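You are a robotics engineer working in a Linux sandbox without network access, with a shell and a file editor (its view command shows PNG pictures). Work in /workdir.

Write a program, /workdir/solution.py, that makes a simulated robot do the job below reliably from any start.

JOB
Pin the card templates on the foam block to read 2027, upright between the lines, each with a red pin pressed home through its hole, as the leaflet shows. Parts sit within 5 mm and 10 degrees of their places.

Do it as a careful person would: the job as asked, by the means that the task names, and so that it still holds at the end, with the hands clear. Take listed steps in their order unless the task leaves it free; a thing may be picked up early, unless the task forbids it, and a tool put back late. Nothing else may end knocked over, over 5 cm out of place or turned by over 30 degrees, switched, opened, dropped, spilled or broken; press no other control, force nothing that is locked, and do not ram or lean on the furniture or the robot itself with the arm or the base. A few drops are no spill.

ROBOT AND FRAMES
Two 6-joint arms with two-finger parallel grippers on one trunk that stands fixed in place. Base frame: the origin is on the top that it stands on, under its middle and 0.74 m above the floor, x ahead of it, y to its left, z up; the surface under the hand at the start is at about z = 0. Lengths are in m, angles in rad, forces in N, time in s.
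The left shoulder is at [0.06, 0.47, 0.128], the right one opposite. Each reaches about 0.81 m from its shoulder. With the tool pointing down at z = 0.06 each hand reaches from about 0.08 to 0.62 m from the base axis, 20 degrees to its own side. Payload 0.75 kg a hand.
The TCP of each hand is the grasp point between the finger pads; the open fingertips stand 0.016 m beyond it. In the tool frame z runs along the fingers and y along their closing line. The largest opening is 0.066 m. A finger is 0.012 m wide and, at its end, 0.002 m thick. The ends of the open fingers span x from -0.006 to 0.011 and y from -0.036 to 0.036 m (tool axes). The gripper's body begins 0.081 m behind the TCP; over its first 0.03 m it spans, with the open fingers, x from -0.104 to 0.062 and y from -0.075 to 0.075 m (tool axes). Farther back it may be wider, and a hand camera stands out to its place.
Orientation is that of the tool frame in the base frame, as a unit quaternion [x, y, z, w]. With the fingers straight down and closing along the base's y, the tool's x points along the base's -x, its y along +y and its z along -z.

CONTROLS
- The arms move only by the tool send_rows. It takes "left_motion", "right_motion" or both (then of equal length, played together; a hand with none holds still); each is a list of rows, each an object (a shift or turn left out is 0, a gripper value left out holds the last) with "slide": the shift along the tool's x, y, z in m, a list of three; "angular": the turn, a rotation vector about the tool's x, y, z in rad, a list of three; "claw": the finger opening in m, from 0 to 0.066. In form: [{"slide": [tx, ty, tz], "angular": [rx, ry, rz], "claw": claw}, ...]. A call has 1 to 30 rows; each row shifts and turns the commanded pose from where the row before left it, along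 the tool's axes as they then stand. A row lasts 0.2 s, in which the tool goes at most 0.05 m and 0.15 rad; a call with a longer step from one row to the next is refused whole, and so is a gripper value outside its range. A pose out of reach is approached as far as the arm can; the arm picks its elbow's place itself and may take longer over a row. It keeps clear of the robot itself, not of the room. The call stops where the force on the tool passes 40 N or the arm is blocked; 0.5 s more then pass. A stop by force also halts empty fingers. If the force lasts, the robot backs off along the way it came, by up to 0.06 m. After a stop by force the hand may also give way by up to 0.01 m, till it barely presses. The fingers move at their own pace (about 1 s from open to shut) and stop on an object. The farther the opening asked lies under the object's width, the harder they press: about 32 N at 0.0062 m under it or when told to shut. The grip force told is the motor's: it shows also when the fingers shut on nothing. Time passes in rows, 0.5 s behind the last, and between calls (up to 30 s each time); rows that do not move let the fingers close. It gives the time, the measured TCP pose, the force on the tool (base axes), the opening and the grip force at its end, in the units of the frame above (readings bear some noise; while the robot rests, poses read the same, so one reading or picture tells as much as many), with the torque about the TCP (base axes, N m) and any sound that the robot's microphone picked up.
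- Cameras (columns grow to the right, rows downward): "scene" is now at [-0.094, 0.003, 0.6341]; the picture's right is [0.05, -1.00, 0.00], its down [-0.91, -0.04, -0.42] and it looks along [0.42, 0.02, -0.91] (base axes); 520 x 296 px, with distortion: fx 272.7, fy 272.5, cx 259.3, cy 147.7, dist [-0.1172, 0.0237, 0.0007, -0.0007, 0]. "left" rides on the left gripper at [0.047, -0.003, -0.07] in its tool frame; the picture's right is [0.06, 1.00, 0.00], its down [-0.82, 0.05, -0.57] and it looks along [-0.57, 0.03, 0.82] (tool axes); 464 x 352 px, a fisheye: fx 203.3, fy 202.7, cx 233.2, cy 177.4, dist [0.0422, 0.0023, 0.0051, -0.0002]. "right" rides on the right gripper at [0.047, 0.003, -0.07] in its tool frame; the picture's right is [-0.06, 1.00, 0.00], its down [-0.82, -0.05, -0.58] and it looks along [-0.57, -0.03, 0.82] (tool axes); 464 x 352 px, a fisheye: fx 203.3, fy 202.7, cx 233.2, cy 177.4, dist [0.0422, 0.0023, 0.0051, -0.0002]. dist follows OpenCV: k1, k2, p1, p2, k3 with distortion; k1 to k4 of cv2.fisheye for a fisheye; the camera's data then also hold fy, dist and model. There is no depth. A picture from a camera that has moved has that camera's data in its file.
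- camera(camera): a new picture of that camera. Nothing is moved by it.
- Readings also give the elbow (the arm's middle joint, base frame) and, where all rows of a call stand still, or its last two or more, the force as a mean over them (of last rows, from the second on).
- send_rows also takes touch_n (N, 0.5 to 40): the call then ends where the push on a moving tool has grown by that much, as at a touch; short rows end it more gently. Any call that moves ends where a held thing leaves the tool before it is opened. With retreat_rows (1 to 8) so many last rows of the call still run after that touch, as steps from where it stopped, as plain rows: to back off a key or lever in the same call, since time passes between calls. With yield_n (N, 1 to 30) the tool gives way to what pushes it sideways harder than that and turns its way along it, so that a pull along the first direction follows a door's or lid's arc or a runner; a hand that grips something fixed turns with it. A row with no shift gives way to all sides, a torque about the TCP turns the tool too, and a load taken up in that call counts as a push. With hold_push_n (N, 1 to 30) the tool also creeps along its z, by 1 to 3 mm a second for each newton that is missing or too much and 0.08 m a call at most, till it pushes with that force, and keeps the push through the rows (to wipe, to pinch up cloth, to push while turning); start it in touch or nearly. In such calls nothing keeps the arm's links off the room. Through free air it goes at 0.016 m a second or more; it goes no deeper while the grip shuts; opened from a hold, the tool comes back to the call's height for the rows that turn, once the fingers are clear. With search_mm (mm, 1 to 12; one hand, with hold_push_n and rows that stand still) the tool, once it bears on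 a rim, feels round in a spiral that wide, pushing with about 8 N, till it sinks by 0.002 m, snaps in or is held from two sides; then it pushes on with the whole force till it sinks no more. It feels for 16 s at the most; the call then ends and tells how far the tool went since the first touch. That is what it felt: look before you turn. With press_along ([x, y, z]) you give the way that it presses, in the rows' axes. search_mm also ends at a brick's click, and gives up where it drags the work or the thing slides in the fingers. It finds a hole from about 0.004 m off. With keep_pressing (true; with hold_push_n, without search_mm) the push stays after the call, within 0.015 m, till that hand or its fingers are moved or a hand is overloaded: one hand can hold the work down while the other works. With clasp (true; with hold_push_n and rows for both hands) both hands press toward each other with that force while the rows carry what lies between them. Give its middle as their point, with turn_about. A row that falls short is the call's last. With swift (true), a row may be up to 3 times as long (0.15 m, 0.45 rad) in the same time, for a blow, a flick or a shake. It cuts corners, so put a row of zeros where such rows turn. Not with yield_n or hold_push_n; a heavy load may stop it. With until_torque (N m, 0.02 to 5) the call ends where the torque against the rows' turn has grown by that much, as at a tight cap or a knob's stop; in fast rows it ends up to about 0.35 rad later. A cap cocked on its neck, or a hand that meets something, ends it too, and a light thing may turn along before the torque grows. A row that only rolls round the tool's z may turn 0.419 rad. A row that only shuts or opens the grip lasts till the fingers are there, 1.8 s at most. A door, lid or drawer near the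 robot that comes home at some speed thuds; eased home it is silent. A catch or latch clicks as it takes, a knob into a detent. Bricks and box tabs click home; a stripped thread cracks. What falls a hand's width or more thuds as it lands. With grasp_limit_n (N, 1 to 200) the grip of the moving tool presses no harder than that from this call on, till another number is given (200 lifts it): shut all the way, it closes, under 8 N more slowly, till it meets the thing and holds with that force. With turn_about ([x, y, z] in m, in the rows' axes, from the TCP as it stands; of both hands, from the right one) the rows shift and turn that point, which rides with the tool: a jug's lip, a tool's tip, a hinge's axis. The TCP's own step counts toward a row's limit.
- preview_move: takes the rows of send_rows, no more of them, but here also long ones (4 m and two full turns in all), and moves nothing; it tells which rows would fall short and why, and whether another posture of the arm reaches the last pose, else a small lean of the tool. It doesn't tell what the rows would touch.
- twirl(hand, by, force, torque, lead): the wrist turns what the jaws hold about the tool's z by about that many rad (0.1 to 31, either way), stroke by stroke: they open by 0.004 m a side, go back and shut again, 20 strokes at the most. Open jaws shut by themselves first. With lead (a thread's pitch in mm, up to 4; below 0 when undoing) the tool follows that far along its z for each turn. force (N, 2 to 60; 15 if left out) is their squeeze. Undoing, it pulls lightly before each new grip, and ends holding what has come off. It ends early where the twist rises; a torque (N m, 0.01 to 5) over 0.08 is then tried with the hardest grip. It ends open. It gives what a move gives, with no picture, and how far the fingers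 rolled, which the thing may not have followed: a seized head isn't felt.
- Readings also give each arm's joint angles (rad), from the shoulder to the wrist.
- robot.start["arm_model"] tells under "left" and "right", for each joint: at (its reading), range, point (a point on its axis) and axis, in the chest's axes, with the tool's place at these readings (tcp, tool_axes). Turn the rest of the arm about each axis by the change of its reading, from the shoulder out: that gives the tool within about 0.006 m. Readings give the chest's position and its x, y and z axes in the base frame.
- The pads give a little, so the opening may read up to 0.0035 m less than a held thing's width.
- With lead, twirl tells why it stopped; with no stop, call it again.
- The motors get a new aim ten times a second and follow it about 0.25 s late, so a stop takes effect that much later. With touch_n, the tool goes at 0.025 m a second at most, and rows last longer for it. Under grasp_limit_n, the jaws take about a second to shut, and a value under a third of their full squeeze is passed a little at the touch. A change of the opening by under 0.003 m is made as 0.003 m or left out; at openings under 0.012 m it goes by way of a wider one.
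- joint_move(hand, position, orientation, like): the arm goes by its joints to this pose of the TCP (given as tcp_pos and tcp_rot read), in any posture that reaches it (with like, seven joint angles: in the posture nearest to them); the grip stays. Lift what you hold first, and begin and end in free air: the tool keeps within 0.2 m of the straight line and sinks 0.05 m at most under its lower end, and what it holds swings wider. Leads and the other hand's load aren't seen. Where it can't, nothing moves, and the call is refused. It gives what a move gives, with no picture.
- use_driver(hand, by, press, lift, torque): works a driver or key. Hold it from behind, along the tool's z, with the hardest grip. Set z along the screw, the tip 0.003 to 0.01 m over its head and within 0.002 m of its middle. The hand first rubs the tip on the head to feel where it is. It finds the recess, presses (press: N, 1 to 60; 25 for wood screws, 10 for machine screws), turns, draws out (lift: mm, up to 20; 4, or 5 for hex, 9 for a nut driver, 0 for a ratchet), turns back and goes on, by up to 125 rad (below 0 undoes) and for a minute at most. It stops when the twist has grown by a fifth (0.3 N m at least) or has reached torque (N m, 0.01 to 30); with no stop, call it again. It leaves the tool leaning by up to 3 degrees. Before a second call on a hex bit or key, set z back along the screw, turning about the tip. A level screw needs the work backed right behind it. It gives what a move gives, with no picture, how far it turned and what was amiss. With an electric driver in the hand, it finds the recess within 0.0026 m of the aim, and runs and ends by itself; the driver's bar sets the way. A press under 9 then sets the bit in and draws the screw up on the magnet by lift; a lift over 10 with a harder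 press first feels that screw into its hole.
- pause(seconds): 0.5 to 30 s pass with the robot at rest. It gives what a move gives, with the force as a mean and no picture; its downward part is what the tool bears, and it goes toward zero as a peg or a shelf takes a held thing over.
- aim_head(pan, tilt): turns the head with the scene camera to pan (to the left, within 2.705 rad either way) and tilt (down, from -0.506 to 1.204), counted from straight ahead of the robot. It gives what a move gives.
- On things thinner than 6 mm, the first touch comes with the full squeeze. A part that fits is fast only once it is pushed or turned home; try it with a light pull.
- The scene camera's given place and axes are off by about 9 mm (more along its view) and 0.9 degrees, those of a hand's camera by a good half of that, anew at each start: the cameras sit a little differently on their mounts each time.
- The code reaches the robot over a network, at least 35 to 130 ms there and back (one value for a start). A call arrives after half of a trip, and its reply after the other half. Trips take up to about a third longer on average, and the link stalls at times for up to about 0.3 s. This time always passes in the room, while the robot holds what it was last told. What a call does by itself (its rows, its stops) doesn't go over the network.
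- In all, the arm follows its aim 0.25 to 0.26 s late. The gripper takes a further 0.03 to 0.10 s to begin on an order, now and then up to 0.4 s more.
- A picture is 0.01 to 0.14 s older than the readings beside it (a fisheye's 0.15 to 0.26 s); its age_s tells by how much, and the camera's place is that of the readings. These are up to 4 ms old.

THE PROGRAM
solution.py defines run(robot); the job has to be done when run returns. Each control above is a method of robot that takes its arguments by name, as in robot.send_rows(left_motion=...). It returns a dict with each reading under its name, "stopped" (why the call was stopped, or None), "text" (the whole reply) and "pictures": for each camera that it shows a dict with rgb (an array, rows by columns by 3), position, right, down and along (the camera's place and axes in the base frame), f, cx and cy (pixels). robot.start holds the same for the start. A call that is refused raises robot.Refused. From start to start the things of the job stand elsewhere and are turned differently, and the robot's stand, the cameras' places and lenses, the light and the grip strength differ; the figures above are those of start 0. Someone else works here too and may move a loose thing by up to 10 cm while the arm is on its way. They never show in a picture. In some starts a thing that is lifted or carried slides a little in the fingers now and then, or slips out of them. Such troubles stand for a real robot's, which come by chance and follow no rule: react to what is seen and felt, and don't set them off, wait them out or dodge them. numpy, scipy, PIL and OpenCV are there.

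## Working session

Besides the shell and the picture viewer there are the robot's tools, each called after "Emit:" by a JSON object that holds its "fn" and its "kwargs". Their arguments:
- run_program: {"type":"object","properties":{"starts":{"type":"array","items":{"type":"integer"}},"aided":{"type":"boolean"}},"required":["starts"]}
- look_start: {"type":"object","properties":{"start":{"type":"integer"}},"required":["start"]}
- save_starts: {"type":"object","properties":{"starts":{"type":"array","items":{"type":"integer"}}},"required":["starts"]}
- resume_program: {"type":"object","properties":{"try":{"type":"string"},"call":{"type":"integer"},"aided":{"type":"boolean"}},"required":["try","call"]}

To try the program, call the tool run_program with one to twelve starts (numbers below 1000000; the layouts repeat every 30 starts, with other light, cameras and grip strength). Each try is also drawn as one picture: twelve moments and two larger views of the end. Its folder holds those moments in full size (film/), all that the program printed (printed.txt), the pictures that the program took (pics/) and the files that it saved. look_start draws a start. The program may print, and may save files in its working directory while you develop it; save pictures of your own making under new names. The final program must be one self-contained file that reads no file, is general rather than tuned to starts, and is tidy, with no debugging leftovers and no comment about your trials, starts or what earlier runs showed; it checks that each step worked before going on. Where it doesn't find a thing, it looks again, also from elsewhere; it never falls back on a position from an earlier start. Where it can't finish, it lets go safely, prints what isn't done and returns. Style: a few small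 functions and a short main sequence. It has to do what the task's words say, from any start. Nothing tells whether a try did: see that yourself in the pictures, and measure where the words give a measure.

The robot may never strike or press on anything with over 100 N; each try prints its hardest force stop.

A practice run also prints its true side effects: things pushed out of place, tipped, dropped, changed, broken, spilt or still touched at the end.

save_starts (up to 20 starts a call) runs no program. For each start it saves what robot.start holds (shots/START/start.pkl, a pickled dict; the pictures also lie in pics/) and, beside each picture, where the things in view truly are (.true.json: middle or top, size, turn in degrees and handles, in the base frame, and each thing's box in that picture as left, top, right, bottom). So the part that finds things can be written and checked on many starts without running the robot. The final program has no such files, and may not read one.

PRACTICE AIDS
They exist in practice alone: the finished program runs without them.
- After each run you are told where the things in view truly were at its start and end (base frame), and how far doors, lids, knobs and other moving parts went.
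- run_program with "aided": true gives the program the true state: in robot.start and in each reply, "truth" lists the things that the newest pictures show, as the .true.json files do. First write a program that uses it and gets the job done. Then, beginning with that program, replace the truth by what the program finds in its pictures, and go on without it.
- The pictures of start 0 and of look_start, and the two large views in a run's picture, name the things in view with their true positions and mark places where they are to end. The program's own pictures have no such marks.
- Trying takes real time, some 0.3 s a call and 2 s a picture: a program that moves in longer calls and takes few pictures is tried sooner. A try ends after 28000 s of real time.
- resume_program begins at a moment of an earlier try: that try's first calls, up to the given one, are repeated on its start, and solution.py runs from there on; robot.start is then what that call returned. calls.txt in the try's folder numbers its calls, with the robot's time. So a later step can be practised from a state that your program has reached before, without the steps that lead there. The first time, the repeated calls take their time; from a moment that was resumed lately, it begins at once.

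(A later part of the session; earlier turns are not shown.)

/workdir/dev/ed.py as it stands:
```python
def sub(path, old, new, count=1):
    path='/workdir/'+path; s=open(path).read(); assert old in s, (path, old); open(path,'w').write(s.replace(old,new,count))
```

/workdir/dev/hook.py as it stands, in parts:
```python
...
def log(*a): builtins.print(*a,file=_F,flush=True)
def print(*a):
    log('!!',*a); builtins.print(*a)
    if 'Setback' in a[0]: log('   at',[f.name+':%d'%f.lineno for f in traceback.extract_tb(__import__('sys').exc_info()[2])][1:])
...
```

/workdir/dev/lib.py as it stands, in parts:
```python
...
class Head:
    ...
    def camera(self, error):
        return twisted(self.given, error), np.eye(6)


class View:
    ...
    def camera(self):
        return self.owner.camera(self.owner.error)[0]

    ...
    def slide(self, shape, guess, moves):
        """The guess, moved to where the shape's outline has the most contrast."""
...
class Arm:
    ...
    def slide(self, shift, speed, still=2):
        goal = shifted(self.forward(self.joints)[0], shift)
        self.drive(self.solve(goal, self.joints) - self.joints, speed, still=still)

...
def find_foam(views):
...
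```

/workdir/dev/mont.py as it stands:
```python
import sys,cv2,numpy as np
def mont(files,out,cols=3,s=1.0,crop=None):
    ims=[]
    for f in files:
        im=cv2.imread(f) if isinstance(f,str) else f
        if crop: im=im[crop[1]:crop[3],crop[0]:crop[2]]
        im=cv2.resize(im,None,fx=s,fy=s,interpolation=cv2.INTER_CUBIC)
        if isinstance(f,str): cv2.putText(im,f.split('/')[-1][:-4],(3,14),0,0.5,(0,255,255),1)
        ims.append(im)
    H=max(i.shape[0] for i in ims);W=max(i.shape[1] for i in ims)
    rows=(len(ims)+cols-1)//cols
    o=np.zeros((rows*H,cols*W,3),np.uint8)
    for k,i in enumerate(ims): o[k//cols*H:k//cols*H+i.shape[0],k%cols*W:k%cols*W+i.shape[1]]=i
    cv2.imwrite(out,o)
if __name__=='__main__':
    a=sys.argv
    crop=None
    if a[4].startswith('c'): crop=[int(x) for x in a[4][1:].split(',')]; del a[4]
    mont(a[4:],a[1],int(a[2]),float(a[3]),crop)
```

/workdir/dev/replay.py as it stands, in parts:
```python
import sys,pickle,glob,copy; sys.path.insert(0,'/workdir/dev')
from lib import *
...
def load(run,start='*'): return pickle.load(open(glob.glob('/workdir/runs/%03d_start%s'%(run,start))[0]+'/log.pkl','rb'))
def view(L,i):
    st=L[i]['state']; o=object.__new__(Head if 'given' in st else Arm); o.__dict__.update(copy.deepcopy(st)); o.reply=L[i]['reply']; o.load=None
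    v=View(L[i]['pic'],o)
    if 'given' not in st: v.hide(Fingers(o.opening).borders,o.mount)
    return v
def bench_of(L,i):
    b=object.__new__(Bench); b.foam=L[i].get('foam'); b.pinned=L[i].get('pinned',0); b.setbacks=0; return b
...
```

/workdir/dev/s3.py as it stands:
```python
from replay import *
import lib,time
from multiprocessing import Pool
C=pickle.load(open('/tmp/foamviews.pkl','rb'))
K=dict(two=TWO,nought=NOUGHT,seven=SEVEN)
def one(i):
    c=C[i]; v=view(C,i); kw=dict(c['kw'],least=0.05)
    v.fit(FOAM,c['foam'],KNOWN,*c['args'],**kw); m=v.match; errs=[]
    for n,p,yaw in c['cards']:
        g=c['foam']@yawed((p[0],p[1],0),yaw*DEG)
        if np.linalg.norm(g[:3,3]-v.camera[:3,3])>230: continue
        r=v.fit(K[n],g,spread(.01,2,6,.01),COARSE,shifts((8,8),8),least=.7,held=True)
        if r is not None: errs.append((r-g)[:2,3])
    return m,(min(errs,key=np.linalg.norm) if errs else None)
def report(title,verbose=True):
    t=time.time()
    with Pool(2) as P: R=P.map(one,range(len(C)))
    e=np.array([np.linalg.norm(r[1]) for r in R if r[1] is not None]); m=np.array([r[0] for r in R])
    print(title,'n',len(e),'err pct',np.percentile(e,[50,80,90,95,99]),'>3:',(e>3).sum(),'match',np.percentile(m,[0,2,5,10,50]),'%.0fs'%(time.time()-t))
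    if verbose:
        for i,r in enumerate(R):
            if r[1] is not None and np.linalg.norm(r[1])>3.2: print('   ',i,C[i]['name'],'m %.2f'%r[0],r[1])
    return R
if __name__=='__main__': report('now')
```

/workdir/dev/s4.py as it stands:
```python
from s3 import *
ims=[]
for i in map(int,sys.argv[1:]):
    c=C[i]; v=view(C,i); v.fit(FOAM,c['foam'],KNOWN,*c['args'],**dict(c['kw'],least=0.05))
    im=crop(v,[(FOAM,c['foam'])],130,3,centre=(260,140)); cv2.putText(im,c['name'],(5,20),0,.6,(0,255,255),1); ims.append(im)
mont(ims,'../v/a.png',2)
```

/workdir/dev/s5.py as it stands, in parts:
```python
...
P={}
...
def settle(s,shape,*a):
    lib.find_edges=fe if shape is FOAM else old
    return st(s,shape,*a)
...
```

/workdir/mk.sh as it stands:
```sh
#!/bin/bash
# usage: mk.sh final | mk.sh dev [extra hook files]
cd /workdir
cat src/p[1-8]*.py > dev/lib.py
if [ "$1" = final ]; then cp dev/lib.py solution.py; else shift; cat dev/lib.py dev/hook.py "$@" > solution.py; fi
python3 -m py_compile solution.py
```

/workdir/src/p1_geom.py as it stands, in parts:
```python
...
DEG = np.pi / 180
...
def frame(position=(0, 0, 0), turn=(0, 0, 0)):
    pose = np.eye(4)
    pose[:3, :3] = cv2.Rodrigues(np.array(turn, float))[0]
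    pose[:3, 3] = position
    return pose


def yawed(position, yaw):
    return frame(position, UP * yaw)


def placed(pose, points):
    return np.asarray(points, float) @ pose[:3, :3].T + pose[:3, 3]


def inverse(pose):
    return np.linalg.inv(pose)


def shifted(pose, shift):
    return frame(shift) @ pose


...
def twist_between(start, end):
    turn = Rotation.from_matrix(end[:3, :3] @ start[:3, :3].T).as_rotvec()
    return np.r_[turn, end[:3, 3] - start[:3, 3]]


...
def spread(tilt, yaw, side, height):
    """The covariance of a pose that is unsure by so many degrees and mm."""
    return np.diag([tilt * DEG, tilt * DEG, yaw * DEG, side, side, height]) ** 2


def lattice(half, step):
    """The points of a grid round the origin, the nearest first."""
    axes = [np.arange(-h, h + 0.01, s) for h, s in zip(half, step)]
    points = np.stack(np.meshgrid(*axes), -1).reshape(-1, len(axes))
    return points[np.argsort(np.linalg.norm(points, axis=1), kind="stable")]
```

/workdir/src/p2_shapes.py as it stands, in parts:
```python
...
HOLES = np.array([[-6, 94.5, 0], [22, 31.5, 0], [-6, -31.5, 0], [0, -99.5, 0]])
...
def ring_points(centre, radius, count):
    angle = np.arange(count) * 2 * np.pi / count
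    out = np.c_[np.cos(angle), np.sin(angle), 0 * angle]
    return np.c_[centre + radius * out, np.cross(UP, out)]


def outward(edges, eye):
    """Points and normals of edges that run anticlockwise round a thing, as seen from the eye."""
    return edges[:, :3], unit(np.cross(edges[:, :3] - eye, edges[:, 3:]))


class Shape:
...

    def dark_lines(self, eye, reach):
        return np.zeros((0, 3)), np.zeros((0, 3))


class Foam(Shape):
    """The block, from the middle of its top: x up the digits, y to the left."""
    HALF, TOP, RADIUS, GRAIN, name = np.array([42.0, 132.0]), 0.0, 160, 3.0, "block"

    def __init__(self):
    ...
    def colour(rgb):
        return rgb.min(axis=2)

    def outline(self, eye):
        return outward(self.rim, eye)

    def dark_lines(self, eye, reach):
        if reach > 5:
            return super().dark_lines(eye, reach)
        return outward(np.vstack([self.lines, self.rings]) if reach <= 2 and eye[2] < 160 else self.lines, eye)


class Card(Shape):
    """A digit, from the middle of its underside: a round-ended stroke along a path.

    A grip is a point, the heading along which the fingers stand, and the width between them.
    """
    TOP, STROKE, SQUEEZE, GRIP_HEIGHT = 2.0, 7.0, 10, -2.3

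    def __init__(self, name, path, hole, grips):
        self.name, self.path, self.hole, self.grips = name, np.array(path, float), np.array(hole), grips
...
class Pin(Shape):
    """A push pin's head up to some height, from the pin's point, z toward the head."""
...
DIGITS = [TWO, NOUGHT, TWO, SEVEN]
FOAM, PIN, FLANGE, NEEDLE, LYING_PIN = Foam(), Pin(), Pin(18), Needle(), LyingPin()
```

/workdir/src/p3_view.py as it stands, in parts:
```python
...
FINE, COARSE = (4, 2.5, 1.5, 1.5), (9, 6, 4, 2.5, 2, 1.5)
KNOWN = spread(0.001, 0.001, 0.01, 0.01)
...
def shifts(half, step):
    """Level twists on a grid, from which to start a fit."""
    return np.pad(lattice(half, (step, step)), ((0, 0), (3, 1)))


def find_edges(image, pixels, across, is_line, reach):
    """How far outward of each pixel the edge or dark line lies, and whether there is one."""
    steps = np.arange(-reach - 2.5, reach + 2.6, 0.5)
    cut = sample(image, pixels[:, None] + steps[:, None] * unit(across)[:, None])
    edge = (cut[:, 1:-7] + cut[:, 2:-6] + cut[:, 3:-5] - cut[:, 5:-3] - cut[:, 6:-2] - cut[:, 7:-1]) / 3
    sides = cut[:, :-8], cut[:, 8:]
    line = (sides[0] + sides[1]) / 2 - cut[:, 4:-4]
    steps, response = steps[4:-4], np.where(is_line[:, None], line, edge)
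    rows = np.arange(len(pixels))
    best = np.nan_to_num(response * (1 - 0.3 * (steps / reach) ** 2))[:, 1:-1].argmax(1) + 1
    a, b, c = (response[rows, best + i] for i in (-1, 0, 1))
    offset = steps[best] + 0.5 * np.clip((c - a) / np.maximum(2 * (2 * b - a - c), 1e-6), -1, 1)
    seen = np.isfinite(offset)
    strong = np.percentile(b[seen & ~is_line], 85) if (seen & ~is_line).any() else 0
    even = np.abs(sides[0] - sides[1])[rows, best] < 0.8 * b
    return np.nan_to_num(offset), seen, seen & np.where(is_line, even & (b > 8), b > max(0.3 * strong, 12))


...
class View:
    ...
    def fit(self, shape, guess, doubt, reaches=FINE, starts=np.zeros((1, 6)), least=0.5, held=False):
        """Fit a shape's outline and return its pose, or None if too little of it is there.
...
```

```bash
cd /workdir; grep -A11 "v134 l Foam" runs/025_start22/log.txt | cut -c1-140;  grep -A11 "v146 l Foam" runs/025_start21/log.txt | cut -c1-140; grep -A11 "v153 l Foam" runs/025_start18/log.txt | cut -c1-140; cd dev; python3 s4.py 191 272 219 222
```

```text
    v134 l Foam m=0.60 (185.1 0.2 53.0 | 0.0 0.0 -0.3) cam [-0.8  0.9  1.2] [ 1.  -5.5  0.2]
    v134 l 7 m=0.87 (197.1 -99.2 96.6 | 0.4 -0.1 1.1) cam [0. 0. 0.] [0. 0. 0.]
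    v135 l Foam m=0.53 (185.1 0.2 53.0 | 0.0 0.0 -0.3) cam [ 0.1  0.5 -0.2] [ 0.2 -0.2  0.1]
    v135 l 7 m=0.88 (191.2 -97.9 71.8 | 0.0 -0.1 0.9) cam [0. 0. 0.] [0. 0. 0.]
    v136 l Foam m=0.62 (185.1 0.2 53.0 | 0.0 0.0 -0.3) cam [ 0.7  0.3 -0.1] [0.  3.1 0.4]
    v136 l 7 m=0.91 (184.3 -90.3 57.7 | 1.4 1.1 -0.1) cam [0. 0. 0.] [0. 0. 0.]
    v137 l Foam m=0.64 (185.1 0.2 53.0 | 0.0 0.0 -0.3) cam [ 0.1 -0.1  0. ] [0.7 2.  0.3]
    v137 l 7 m=0.93 (184.9 -90.5 52.9 | 0.0 0.0 0.7) cam [-0.2 -0.6  0. ] [-1.1  1.   0.6]
 RESULT card 3 [0.4 3.9] yaw 1.0 False
  pick right 7 w 14 h90 l19 call 432
    v138 r 7 m=1.00 (184.9 -90.6 52.9 | 0.0 0.0 0.7) cam [-0.7 -0.6  0. ] [-0.6 -1.3  0.9]
    v139 r 7 m=1.00 (184.8 -90.8 52.9 | 0.0 0.0 0.6) cam [-0.1  0.   0. ] [ 0.1 -0.  -0.4]
    v146 l Foam m=0.60 (182.2 2.4 53.0 | 0.0 0.0 -0.4) cam [-0.4  1.2  1. ] [-0.7 -2.9 -3.4]
    v146 l 7 m=0.87 (186.5 -89.6 97.0 | 0.7 -0.0 0.3) cam [0. 0. 0.] [0. 0. 0.]
    v147 l Foam m=0.55 (182.2 2.4 53.0 | 0.0 0.0 -0.4) cam [ 0.1  0.4 -0.1] [0.1 0.2 0. ]
    v147 l 7 m=0.90 (187.1 -97.3 73.5 | 0.0 0.2 0.8) cam [0. 0. 0.] [0. 0. 0.]
    v148 l Foam m=0.64 (182.2 2.4 53.0 | 0.0 0.0 -0.4) cam [ 0.3  0.4 -0.1] [0.3 1.5 0.1]
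    v148 l 7 m=0.99 (182.3 -91.8 59.0 | 0.7 1.4 -0.1) cam [0. 0. 0.] [0. 0. 0.]
    v149 l Foam m=0.72 (182.2 2.4 53.0 | 0.0 0.0 -0.4) cam [0.1 0.  0.1] [0.5 1.1 0.3]
    v149 l 7 m=0.97 (180.1 -89.2 52.9 | 0.0 0.0 1.0) cam [-0.  -0.3  0. ] [-0.6  0.3  0.4]
 RESULT card 3 [-1.3  2.9] yaw 1.4 False
  pick right 7 w 14 h90 l19 call 465
    v150 r 7 m=1.00 (180.4 -88.6 52.9 | 0.0 0.0 0.6) cam [ 0.  -1.   0.2] [-1.5 -0.9  1.6]
    v151 r 7 m=1.00 (180.5 -88.7 53.0 | 0.0 0.0 0.7) cam [-0.  -0.1  0. ] [-0.2  0.1 -0.4]
    v153 l Foam m=0.62 (124.3 44.3 53.0 | -0.0 -0.0 -0.5) cam [ 1.4  1.2 -0.2] [3.2 0.1 4.6]
    v153 l 7 m=0.68 (130.7 -48.6 114.3 | 2.9 9.4 1.2) cam [0. 0. 0.] [0. 0. 0.]
  inhand shift (0.7 1.0 1.4 | 1.1 -3.4 1.9) 13.3
    v154 l Foam m=0.65 (124.3 44.3 53.0 | -0.0 -0.0 -0.5) cam [ 0.3  0.  -0.2] [-1.6  2.   0. ]
    v154 l 7 m=0.79 (127.6 -53.7 78.7 | -1.6 14.9 -1.9) cam [0. 0. 0.] [0. 0. 0.]
  inhand shift (-1.0 -1.0 -1.1 | -1.3 2.8 -1.6) 13.3
    v155 l Foam m=0.64 (124.3 44.3 53.0 | -0.0 -0.0 -0.5) cam [ 0.  -0.  -0.1] [-0.   1.2  0.4]
    v155 l 7 m=0.96 (123.9 -50.0 71.1 | -1.9 16.0 -2.8) cam [0. 0. 0.] [0. 0. 0.]
    v156 l Foam m=0.62 (124.3 44.3 53.0 | -0.0 -0.0 -0.5) cam [ 0.1 -0.1  0.1] [ 0.1  0.5 -0. ]
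    v156 l 7 m=0.96 (122.7 -47.9 52.9 | 0.0 -0.0 -2.6) cam [-0.1 -0.2  0. ] [-0.2  0.6  0.5]
 RESULT card 3 [-1.   2.3] yaw -2.1 False
  pick right 7 w 14 h-29 l20 call 509
```

View /workdir/v/a.png

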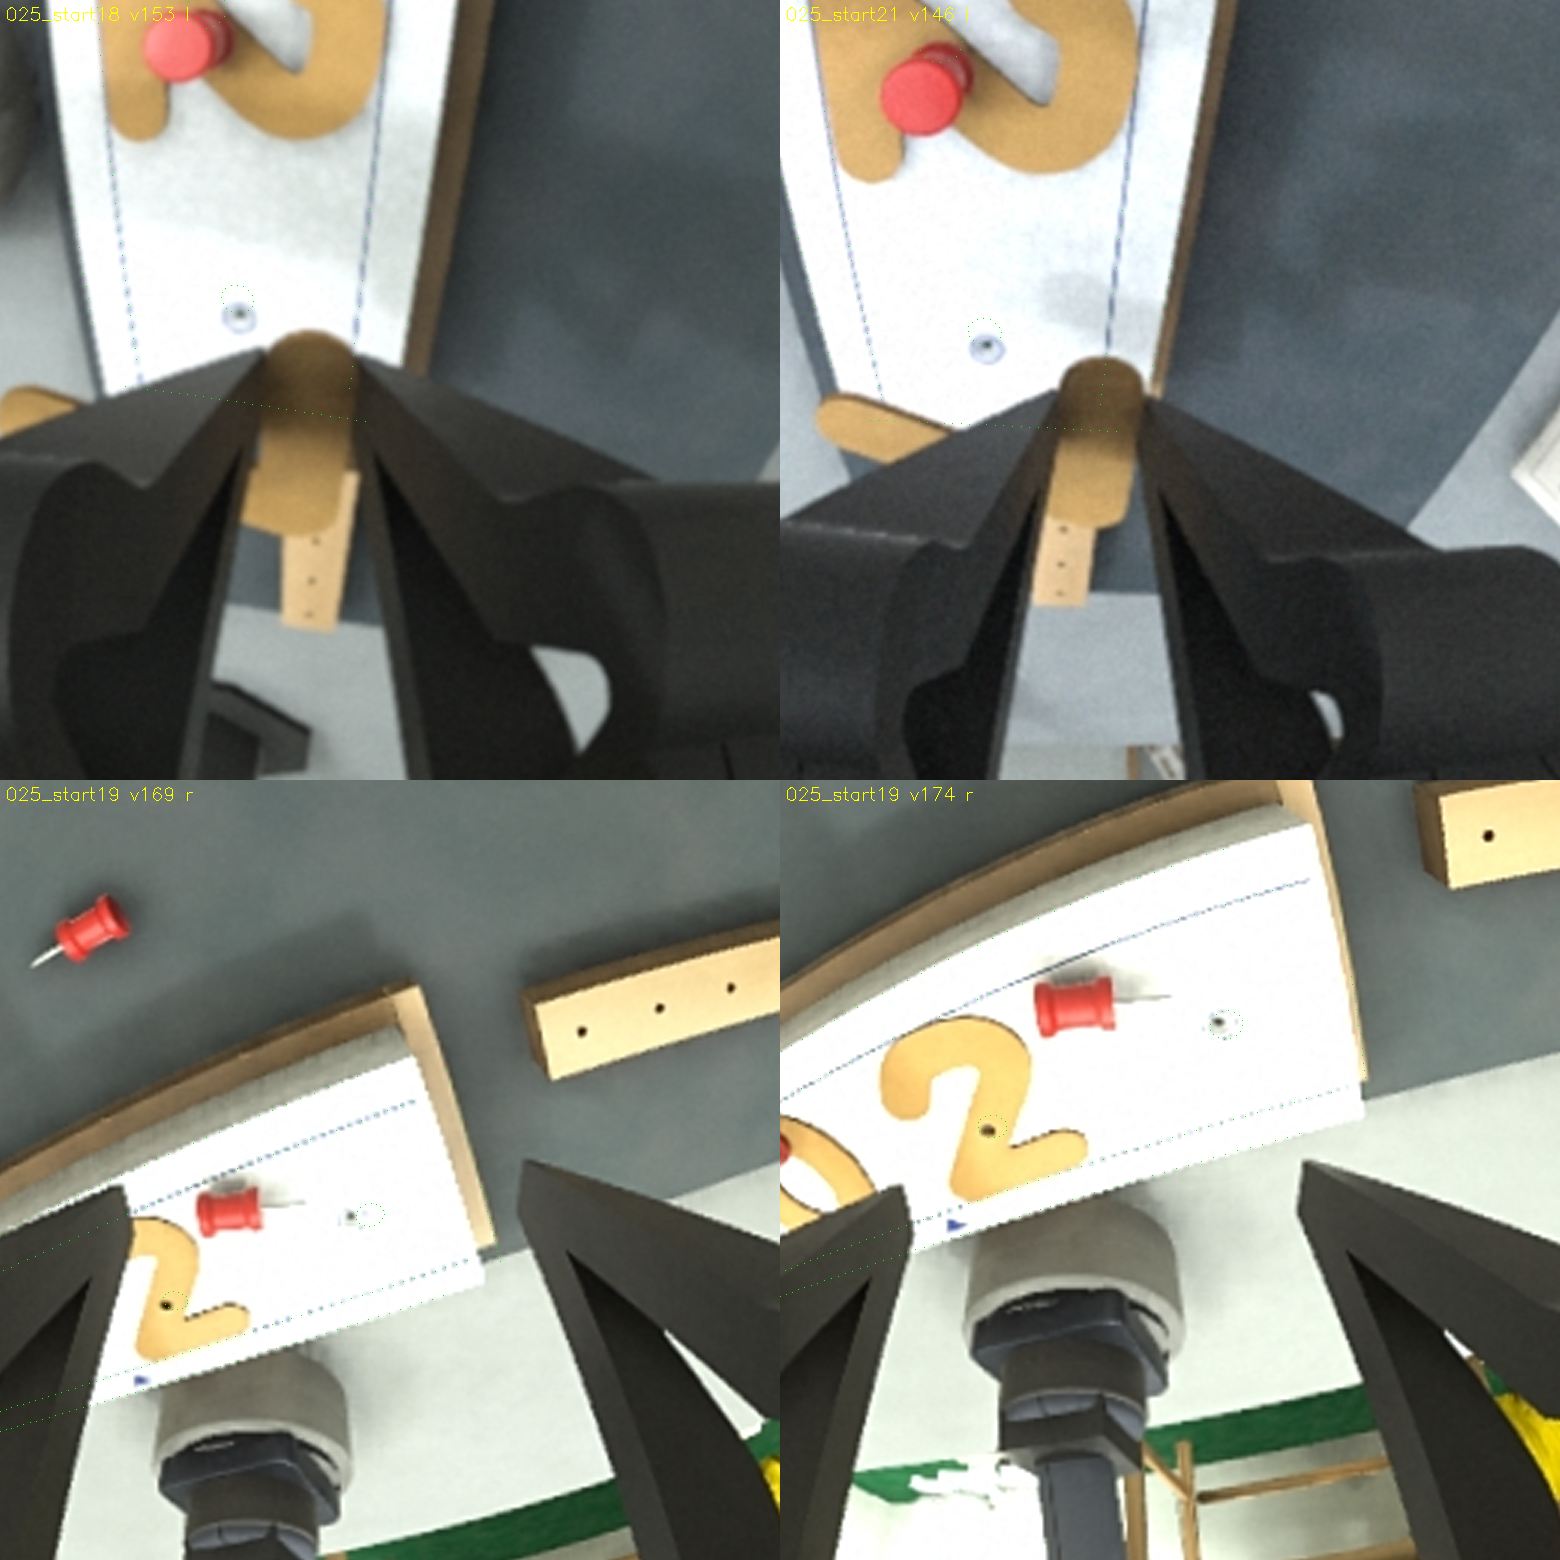

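```bash
cd /workdir; cat > /tmp/e.py <<'E'
import sys; sys.path.insert(0,'/workdir/dev')
from ed import sub
sub('src/p2_shapes.py','''    def dark_lines(self, eye, reach):
        return np.zeros((0, 3)), np.zeros((0, 3))
''','''    def dark_lines(self, eye, reach):
        return np.zeros((0, 3)), np.zeros((0, 3))

    @staticmethod
    def merit(contrast, inside):
        """How much an edge looks like one of this thing."""
        return contrast
''')
sub('src/p2_shapes.py','''        return rgb.min(axis=2)

''','''        return rgb.min(axis=2)

    @staticmethod
    def merit(contrast, inside):
        return np.minimum(contrast, 40) * inside ** 4

''')
sub('src/p2_shapes.py','''class Card(Shape):''','''class Hole(Shape):
    """The dark middle of a hole in the block."""

    @staticmethod
    def colour(rgb):
        return -rgb.min(axis=2)

    def outline(self, eye):
        return outward(ring_points(np.zeros(3), 1.3, 20), eye)


class Card(Shape):''')
sub('src/p2_shapes.py','FOAM, PIN, FLANGE, NEEDLE, LYING_PIN = Foam(), Pin(),','FOAM, HOLE, PIN, FLANGE, NEEDLE, LYING_PIN = Foam(), Hole(), Pin(),')
sub('src/p3_view.py','def find_edges(image, pixels, across, is_line, reach):','def find_edges(shape, image, pixels, across, is_line, reach):')
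sub('src/p3_view.py','''    rows = np.arange(len(pixels))
    best = np.nan_to_num(response * (1 - 0.3 * (steps / reach) ** 2))[:, 1:-1].argmax(1) + 1
''','''    rows, merit = np.arange(len(pixels)), shape.merit(response, sides[0])
    peak = (response >= np.roll(response, 1, 1)) & (response >= np.roll(response, -1, 1))
    best = np.nan_to_num(merit * (0.01 + peak) * (1 - 0.3 * (steps / reach) ** 2))[:, 1:-1].argmax(1) + 1
''')
sub('src/p3_view.py','''    seen = np.isfinite(offset)
    strong = np.percentile(b[seen & ~is_line], 85) if (seen & ~is_line).any() else 0
''','''    seen, merit = np.isfinite(offset), merit[rows, best]
    strong = np.percentile(merit[seen & ~is_line], 85) if (seen & ~is_line).any() else 0
''')
sub('src/p3_view.py','''    return np.nan_to_num(offset), seen, seen & np.where(is_line, even & (b > 8), b > max(0.3 * strong, 12))''',
'''    found = seen & np.where(is_line, even & (b > 8), (merit > 0.3 * strong) & (b > 12))
    return np.nan_to_num(offset), np.where(is_line, found, seen), found''')
sub('src/p3_view.py','''    """How far outward of each pixel the edge or dark line lies, and whether there is one."""''','''    """How far outward of each pixel the edge or dark line lies, whether one should show, and whether it does.

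    The thin lines need not show: a bright light washes them out.
    """''')
sub('src/p3_view.py','find_edges(image, pixels','find_edges(shape, image, pixels')
E
python3 /tmp/e.py; ./mk.sh dev; cd dev; cat > s6.py <<'E'
from s3 import *
def wrong(i):
    c=C[i]; v=view(C,i); a=np.random.RandomState(i).uniform(0,6.28)
    v.fit(FOAM,shifted(c['foam'],(45*np.cos(a),45*np.sin(a),0)),KNOWN,COARSE,shifts((10,10),10),least=2); return v.match
if __name__=='__main__':
    R=report('new')
    for i in np.argsort([r[0] for r in R])[:8]: print(i,C[i]['name'],R[i])
    with Pool(2) as P: print('wrong',np.percentile(P.map(wrong,range(0,len(C),2)),[10,50,70,80,90,100]))
E
OMP_NUM_THREADS=1 OPENBLAS_NUM_THREADS=1 python3 s6.py; python3 s4.py 219 222 190 176
```

```text
new n 220 err pct [0.65 1.29 1.9  2.69 8.68] >3: 8 match [0.63 0.78 0.83 0.87 0.95] 68s
    31 024_start10 v87 r m 0.88 [1.47 5.24]
    191 025_start18 v153 l m 0.90 [ 0.25 -8.95]
    219 025_start19 v169 r m 0.93 [ 1.52 -4.68]
    222 025_start19 v174 r m 0.83 [0.14 3.67]
    253 025_start21 v25 l m 0.80 [-0.55 -7.12]
    255 025_start21 v35 l m 0.81 [-0.48 -7.76]
    272 025_start21 v146 l m 0.84 [-0.68 -8.86]
    291 025_start22 v134 l m 0.79 [ 0.25 -9.2 ]
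216 025_start19 v148 l (np.float64(0.6298342541436464), array([0.25, 0.67]))
75 /024_start9 v43 l (np.float64(0.6925925925925925), None)
66 /024_start6 v94 l (np.float64(0.7142857142857143), array([0.11, 1.96]))
26 024_start10 v66 l (np.float64(0.7152777777777778), array([-0.58, -0.88]))
65 /024_start6 v93 l (np.float64(0.7634408602150538), array([0.13, 1.96]))
211 025_start19 v127 l (np.float64(0.7647058823529411), array([ 0.21, -0.04]))
7 023_start11 v68 l (np.float64(0.7804878048780488), array([-0.52, -0.29]))
291 025_start22 v134 l (np.float64(0.7938144329896907), array([ 0.25, -9.2 ]))
wrong [0.09 0.29 0.63 0.73 0.78 1.  ]
```

```bash
cd /workdir/dev; python3 s4.py 219 222 31 216; python3 dev/mont.py 2>/dev/null; python3 -c "
import cv2; im=cv2.imread('../v/a.png'); cv2.imwrite('../v/a.png',cv2.resize(im,None,fx=.8,fy=.8,interpolation=cv2.INTER_AREA))"
```

```text
(no output)
```

View /workdir/v/a.png

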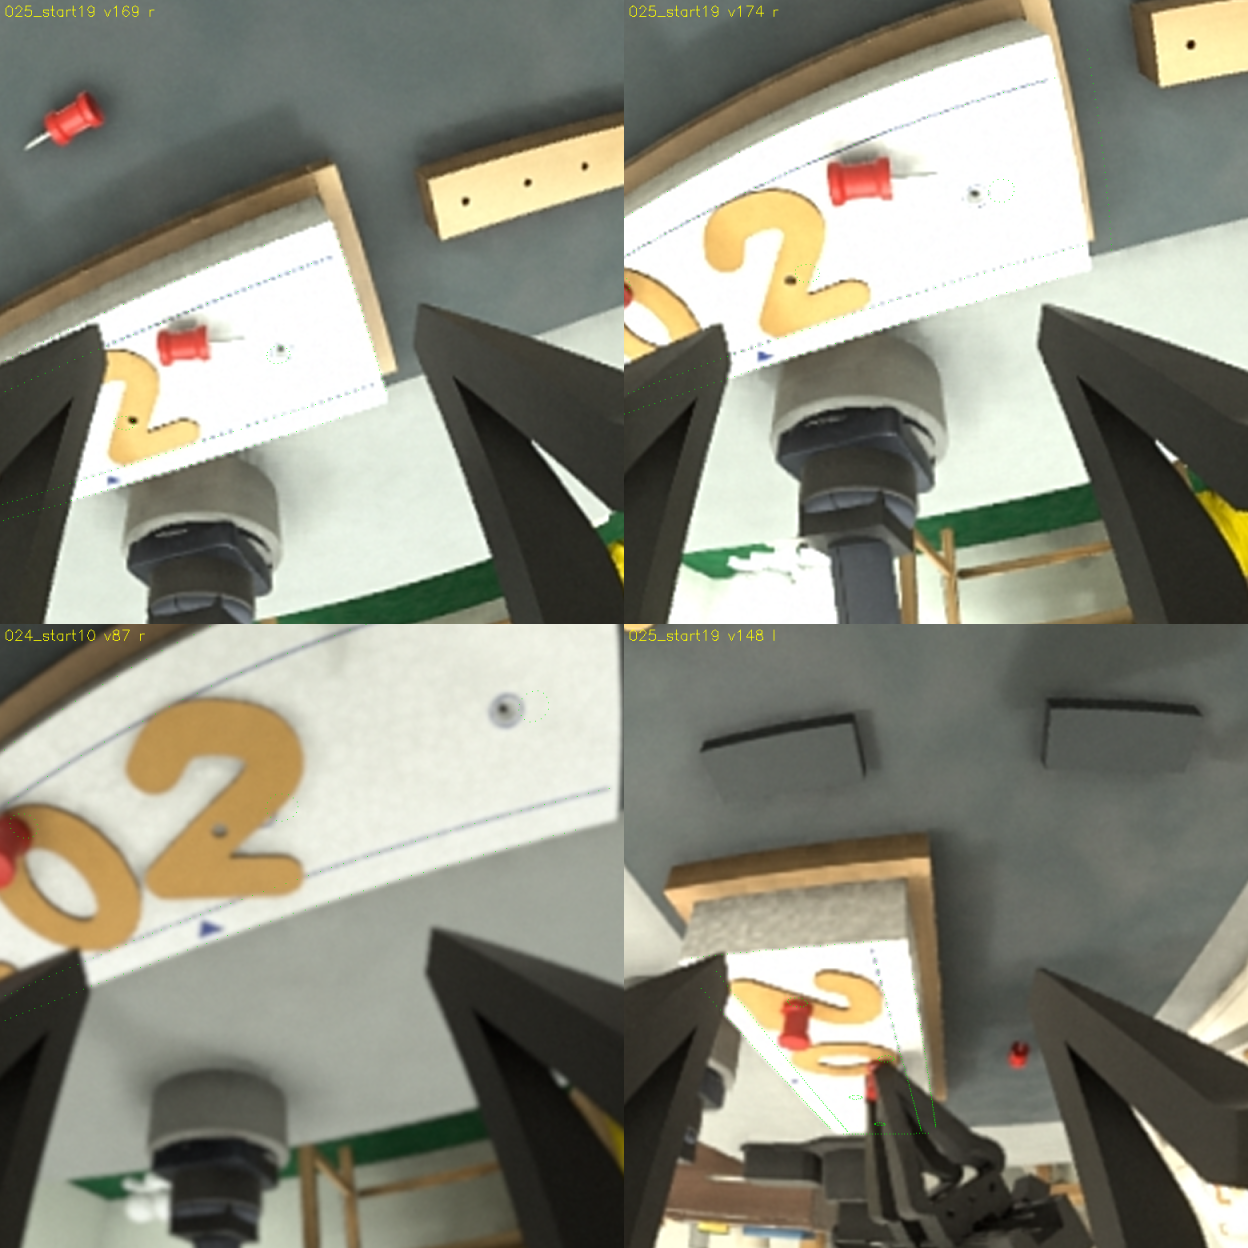

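```bash
cd /workdir/dev; cat > s7.py <<'E'
from replay import *
from multiprocessing import Pool
def holes(d):
    L=pickle.load(open(d+'/log.pkl','rb')); out=[]; k=0
    for i,l in enumerate(L):
        f=[x[0] for x in l['fits']]
        if 'given' in l['state'] and f and i==0:
            v=view(L,i); find_foam([v]); out.append('%s scene %.2f'%(d[-11:],v.match))
        if len(f)==2 and f[0]=='Foam' and f[1] in '027' and l['fits'][1][4].get('held') and l['fits'][1][5] is not None and l['fits'][1][5][2,3]>66 and l['state']['held'] is not None:
            v=view(L,i); v.fit(FOAM,l['foam'],KNOWN,COARSE,shifts((10,10),10)); b=bench_of(L,i); hole=frame(b.hole); c=v.camera
            s=v.slide(HOLE,hole,lattice((1,12,0),(1,0.5,1))@b.foam[:3,:3].T)
            r=v.fit(HOLE,hole,KNOWN,(2,1.5),[twist_between(hole,s)],least=0.8)
            out.append('  v%d %s z%d slide %s m %.2f %s'%(i,f[1],l['fits'][1][5][2,3],(s-hole)[:2,3],v.match,'' if r is None else 'MOVE %s'%(placed(v.camera@inverse(c),b.hole)-b.hole)))
    return out
if __name__=='__main__':
    with Pool(2) as P:
        for o in P.imap(holes,sorted(glob.glob('/workdir/runs/025_start1[6-9]')+glob.glob('/workdir/runs/025_start2[12]'))): print('\n'.join(o))
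E
OMP_NUM_THREADS=1 OPENBLAS_NUM_THREADS=1 python3 s7.py
```

```text
025_start16 scene 0.98
  v69 2 z102 slide [0. 1.] m 0.20 
  v70 2 z71 slide [-1.  1.] m 0.00 
025_start17 scene 0.99
  v32 2 z102 slide [-1.09 -6.49] m 0.00 
  v33 2 z72 slide [1.01 0.99] m 0.30 
  v83 0 z100 slide [1.01 0.49] m 0.25 
  v84 0 z73 slide [ 0.99 -0.51] m 0.20 
  v138 2 z104 slide [-1.03 -1.99] m 0.00 
  v139 2 z73 slide [1.01 0.49] m 0.15 
  v168 2 z101 slide [ 0.99 -0.51] m 0.15 
  v169 2 z71 slide [ 0.92 -5.51] m 0.00 
  v195 7 z102 slide [1.02 1.49] m 0.00 
  v196 7 z77 slide [0.04 3.  ] m 0.25 
025_start18 scene 0.99
  v22 2 z98 slide [  0.95 -11.5 ] m 0.00 
  v23 2 z71 slide [1.  0.5] m 0.45 
  v43 2 z99 slide [-0.01 -1.5 ] m 0.15 
  v44 2 z70 slide [-1.04 -4.99] m 0.00 
  v82 0 z97 slide [ 1. -0.] m 0.20 
  v83 0 z74 slide [ 1. -0.] m 0.15 
  v109 2 z94 slide [0. 2.] m 0.00 
  v110 2 z70 slide [ 1. -1.] m 0.20 
  v153 7 z114 slide [ 0.94 -7.51] m 0.00 
  v154 7 z78 slide [0.  0.5] m 0.50 
  v155 7 z71 slide [-0.91 11.51] m 0.00 
  v162 7 z97 slide [-1.01 -0.99] m 0.00 
  v163 7 z73 slide [ 0.98 -2.51] m 0.00 
025_start19 scene 1.00
  v32 2 z97 slide [-0.  -0.5] m 0.20 
  v33 2 z73 slide [ 0.99 -6.  ] m 0.00 
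  v53 2 z100 slide [-0.  -0.5] m 0.15 
  v54 2 z70 slide [  0.98 -12.  ] m 0.00 
  v87 0 z96 slide [ 1. -0.] m 0.35 
  v88 0 z71 slide [0. 0.] m 0.15 
  v117 0 z99 slide [ 1. -0.] m 0.25 
  v118 0 z68 slide [ 1. -0.] m 0.05 
  v157 2 z103 slide [1.  0.5] m 0.20 
  v158 2 z71 slide [0. 1.] m 0.55 
  v196 7 z97 slide [1.  1.5] m 0.20 
  v197 7 z77 slide [1. 1.] m 0.80 MOVE [ 0.03 -1.36  0.09]
  v205 7 z99 slide [-1. -4.] m 0.00 
  v206 7 z71 slide [ 1.  -5.5] m 0.00 
025_start21 scene 0.99
  v12 2 z101 slide [  0.91 -11.01] m 0.00 
  v13 2 z73 slide [ 0.99 -1.01] m 0.20 
  v41 2 z98 slide [ 1.   -0.51] m 0.10 
  v42 2 z69 slide [ 0.94 -9.51] m 0.00 
  v68 0 z96 slide [ 1.   -0.01] m 0.15 
  v69 0 z73 slide [ 1.   -0.01] m 0.05 
  v95 2 z91 slide [ 0.98 -3.51] m 0.00 
  v96 2 z73 slide [ 1.   -0.01] m 0.10 
  v146 7 z97 slide [-0.05 -6.5 ] m 0.00 
  v147 7 z73 slide [-0.03 -3.5 ] m 0.10 
  v155 7 z96 slide [0.01 1.  ] m 0.85 MOVE [ 0.02 -0.28  0.25]
  v156 7 z72 slide [0.02 2.5 ] m 0.73 
025_start22 scene 0.98
  v41 2 z109 slide [0.  0.5] m 1.00 MOVE [ 0.04 -0.64  0.14]
  v42 2 z70 slide [0.01 1.5 ] m 0.05 
  v68 0 z102 slide [ 1.   -0.01] m 0.40 
  v69 0 z74 slide [ 1.   -0.01] m 0.40 
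  v95 2 z99 slide [-0.99  2.01] m 0.00 
  v96 2 z71 slide [1.01 1.49] m 0.40 
  v134 7 z96 slide [ 0.95 -8.01] m 0.00 
  v135 7 z71 slide [-0.03 -6.  ] m 0.20 
  v143 7 z99 slide [-0.03 -5.  ] m 0.00 
  v144 7 z71 slide [0.01 2.5 ] m 0.00 
```

```bash
cd /workdir/dev; cat > s8.py <<'E'
import s3
from s3 import *
def one(i):
    c=C[i]; v=view(C,i); a=c['args']
    v.fit(FOAM,c['foam'],KNOWN,a[0][:-2],a[1],least=.05); m0=v.match
    v.fit(FOAM,c['foam'],KNOWN,(2,1.5),np.outer(np.arange(-10,11,1.25),np.r_[0,0,0,c['foam'][:3,1]]),least=.05)
    m=v.match; errs=[]
    for n,p,yaw in c['cards']:
        g=c['foam']@yawed((p[0],p[1],0),yaw*DEG)
        if np.linalg.norm(g[:3,3]-v.camera[:3,3])>230: continue
        r=v.fit(K[n],g,spread(.01,2,6,.01),COARSE,shifts((8,8),8),least=.7,held=True)
        if r is not None: errs.append((r-g)[:2,3])
    return min(m,m0),(min(errs,key=np.linalg.norm) if errs else None)
s3.one=one
if __name__=='__main__': R=report('two-step'); print([R[i] for i in (191,272,291)])
E
OMP_NUM_THREADS=1 OPENBLAS_NUM_THREADS=1 python3 s8.py
```

```text
two-step n 220 err pct [0.65 1.14 1.52 2.13 7.54] >3: 7 match [0.6  0.78 0.82 0.87 0.95] 84s
    31 024_start10 v87 r m 0.87 [1.46 5.09]
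    176 025_start18 v37 l m 0.83 [-0.13 -7.55]
    253 025_start21 v25 l m 0.80 [-0.55 -7.16]
    255 025_start21 v35 l m 0.81 [-0.47 -7.55]
    272 025_start21 v146 l m 0.84 [-0.65 -7.46]
    291 025_start22 v134 l m 0.78 [ 0.27 -9.16]
[(np.float64(0.9021739130434783), array([ 0.36, -0.94])), (np.float64(0.8425925925925926), array([-0.65, -7.46])), (np.float64(0.7755102040816326), array([ 0.27, -9.16]))]
```

```bash
cd /workdir/dev; cat > s9.py <<'E'
from s3 import *
for i in (191,272,291):
    c=C[i]; v=view(C,i); a=c['args']; o=v.owner; hole=placed(c['foam'],HOLES[3])
    def sig():
        cam,b=o.camera(o.error); n=np.eye(3); J=np.c_[np.cross(hole-cam[:3,3],n),n]@b; return np.sqrt(np.diag(J@o.cov@J.T))
    s0=sig(); v.fit(FOAM,c['foam'],KNOWN,a[0][:-2],a[1],least=.05); print(c['name'],s0,sig())
    prior=np.linalg.inv(block_diag(KNOWN,o.cov,[[.04]])); out=[]
    for y in np.arange(-10,11,1.25):
        st=np.zeros(len(prior)); st[4]=y; r=v.settle(FOAM,c['foam'],prior,st,(2,1.5),False)
        out.append('%.1f:%.0f/%.0f'%(y,r[0],r[2]@prior@r[2]))
    print(' '.join(out))
E
python3 s9.py
```

```text
025_start18 v153 l [5.   5.   5.32] [0.17 3.26 0.68]
-10.0:90/10 -8.8:90/10 -7.5:91/5 -6.2:92/5 -5.0:89/5 -3.8:84/1 -2.5:85/1 -1.2:85/1 0.0:81/2 1.2:82/1 2.5:82/1 3.8:87/2 5.0:86/2 6.2:87/2 7.5:81/2 8.8:87/2 10.0:86/2
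025_start21 v146 l [12.06  7.44 12.77] [0.15 0.88 0.41]
-10.0:90/1 -8.8:91/1 -7.5:91/1 -6.2:90/1 -5.0:90/4 -3.8:91/7 -2.5:91/6 -1.2:90/1 0.0:90/1 1.2:89/1 2.5:90/1 3.8:90/1 5.0:90/1 6.2:89/1 7.5:90/1 8.8:90/1 10.0:90/1
025_start22 v134 l [12.23  7.48 12.77] [0.16 0.84 0.47]
-10.0:76/2 -8.8:76/2 -7.5:76/2 -6.2:75/2 -5.0:75/1 -3.8:77/2 -2.5:76/1 -1.2:74/1 0.0:75/1 1.2:74/3 2.5:74/3 3.8:74/3 5.0:77/3 6.2:74/3 7.5:75/3 8.8:74/1 10.0:74/1
```

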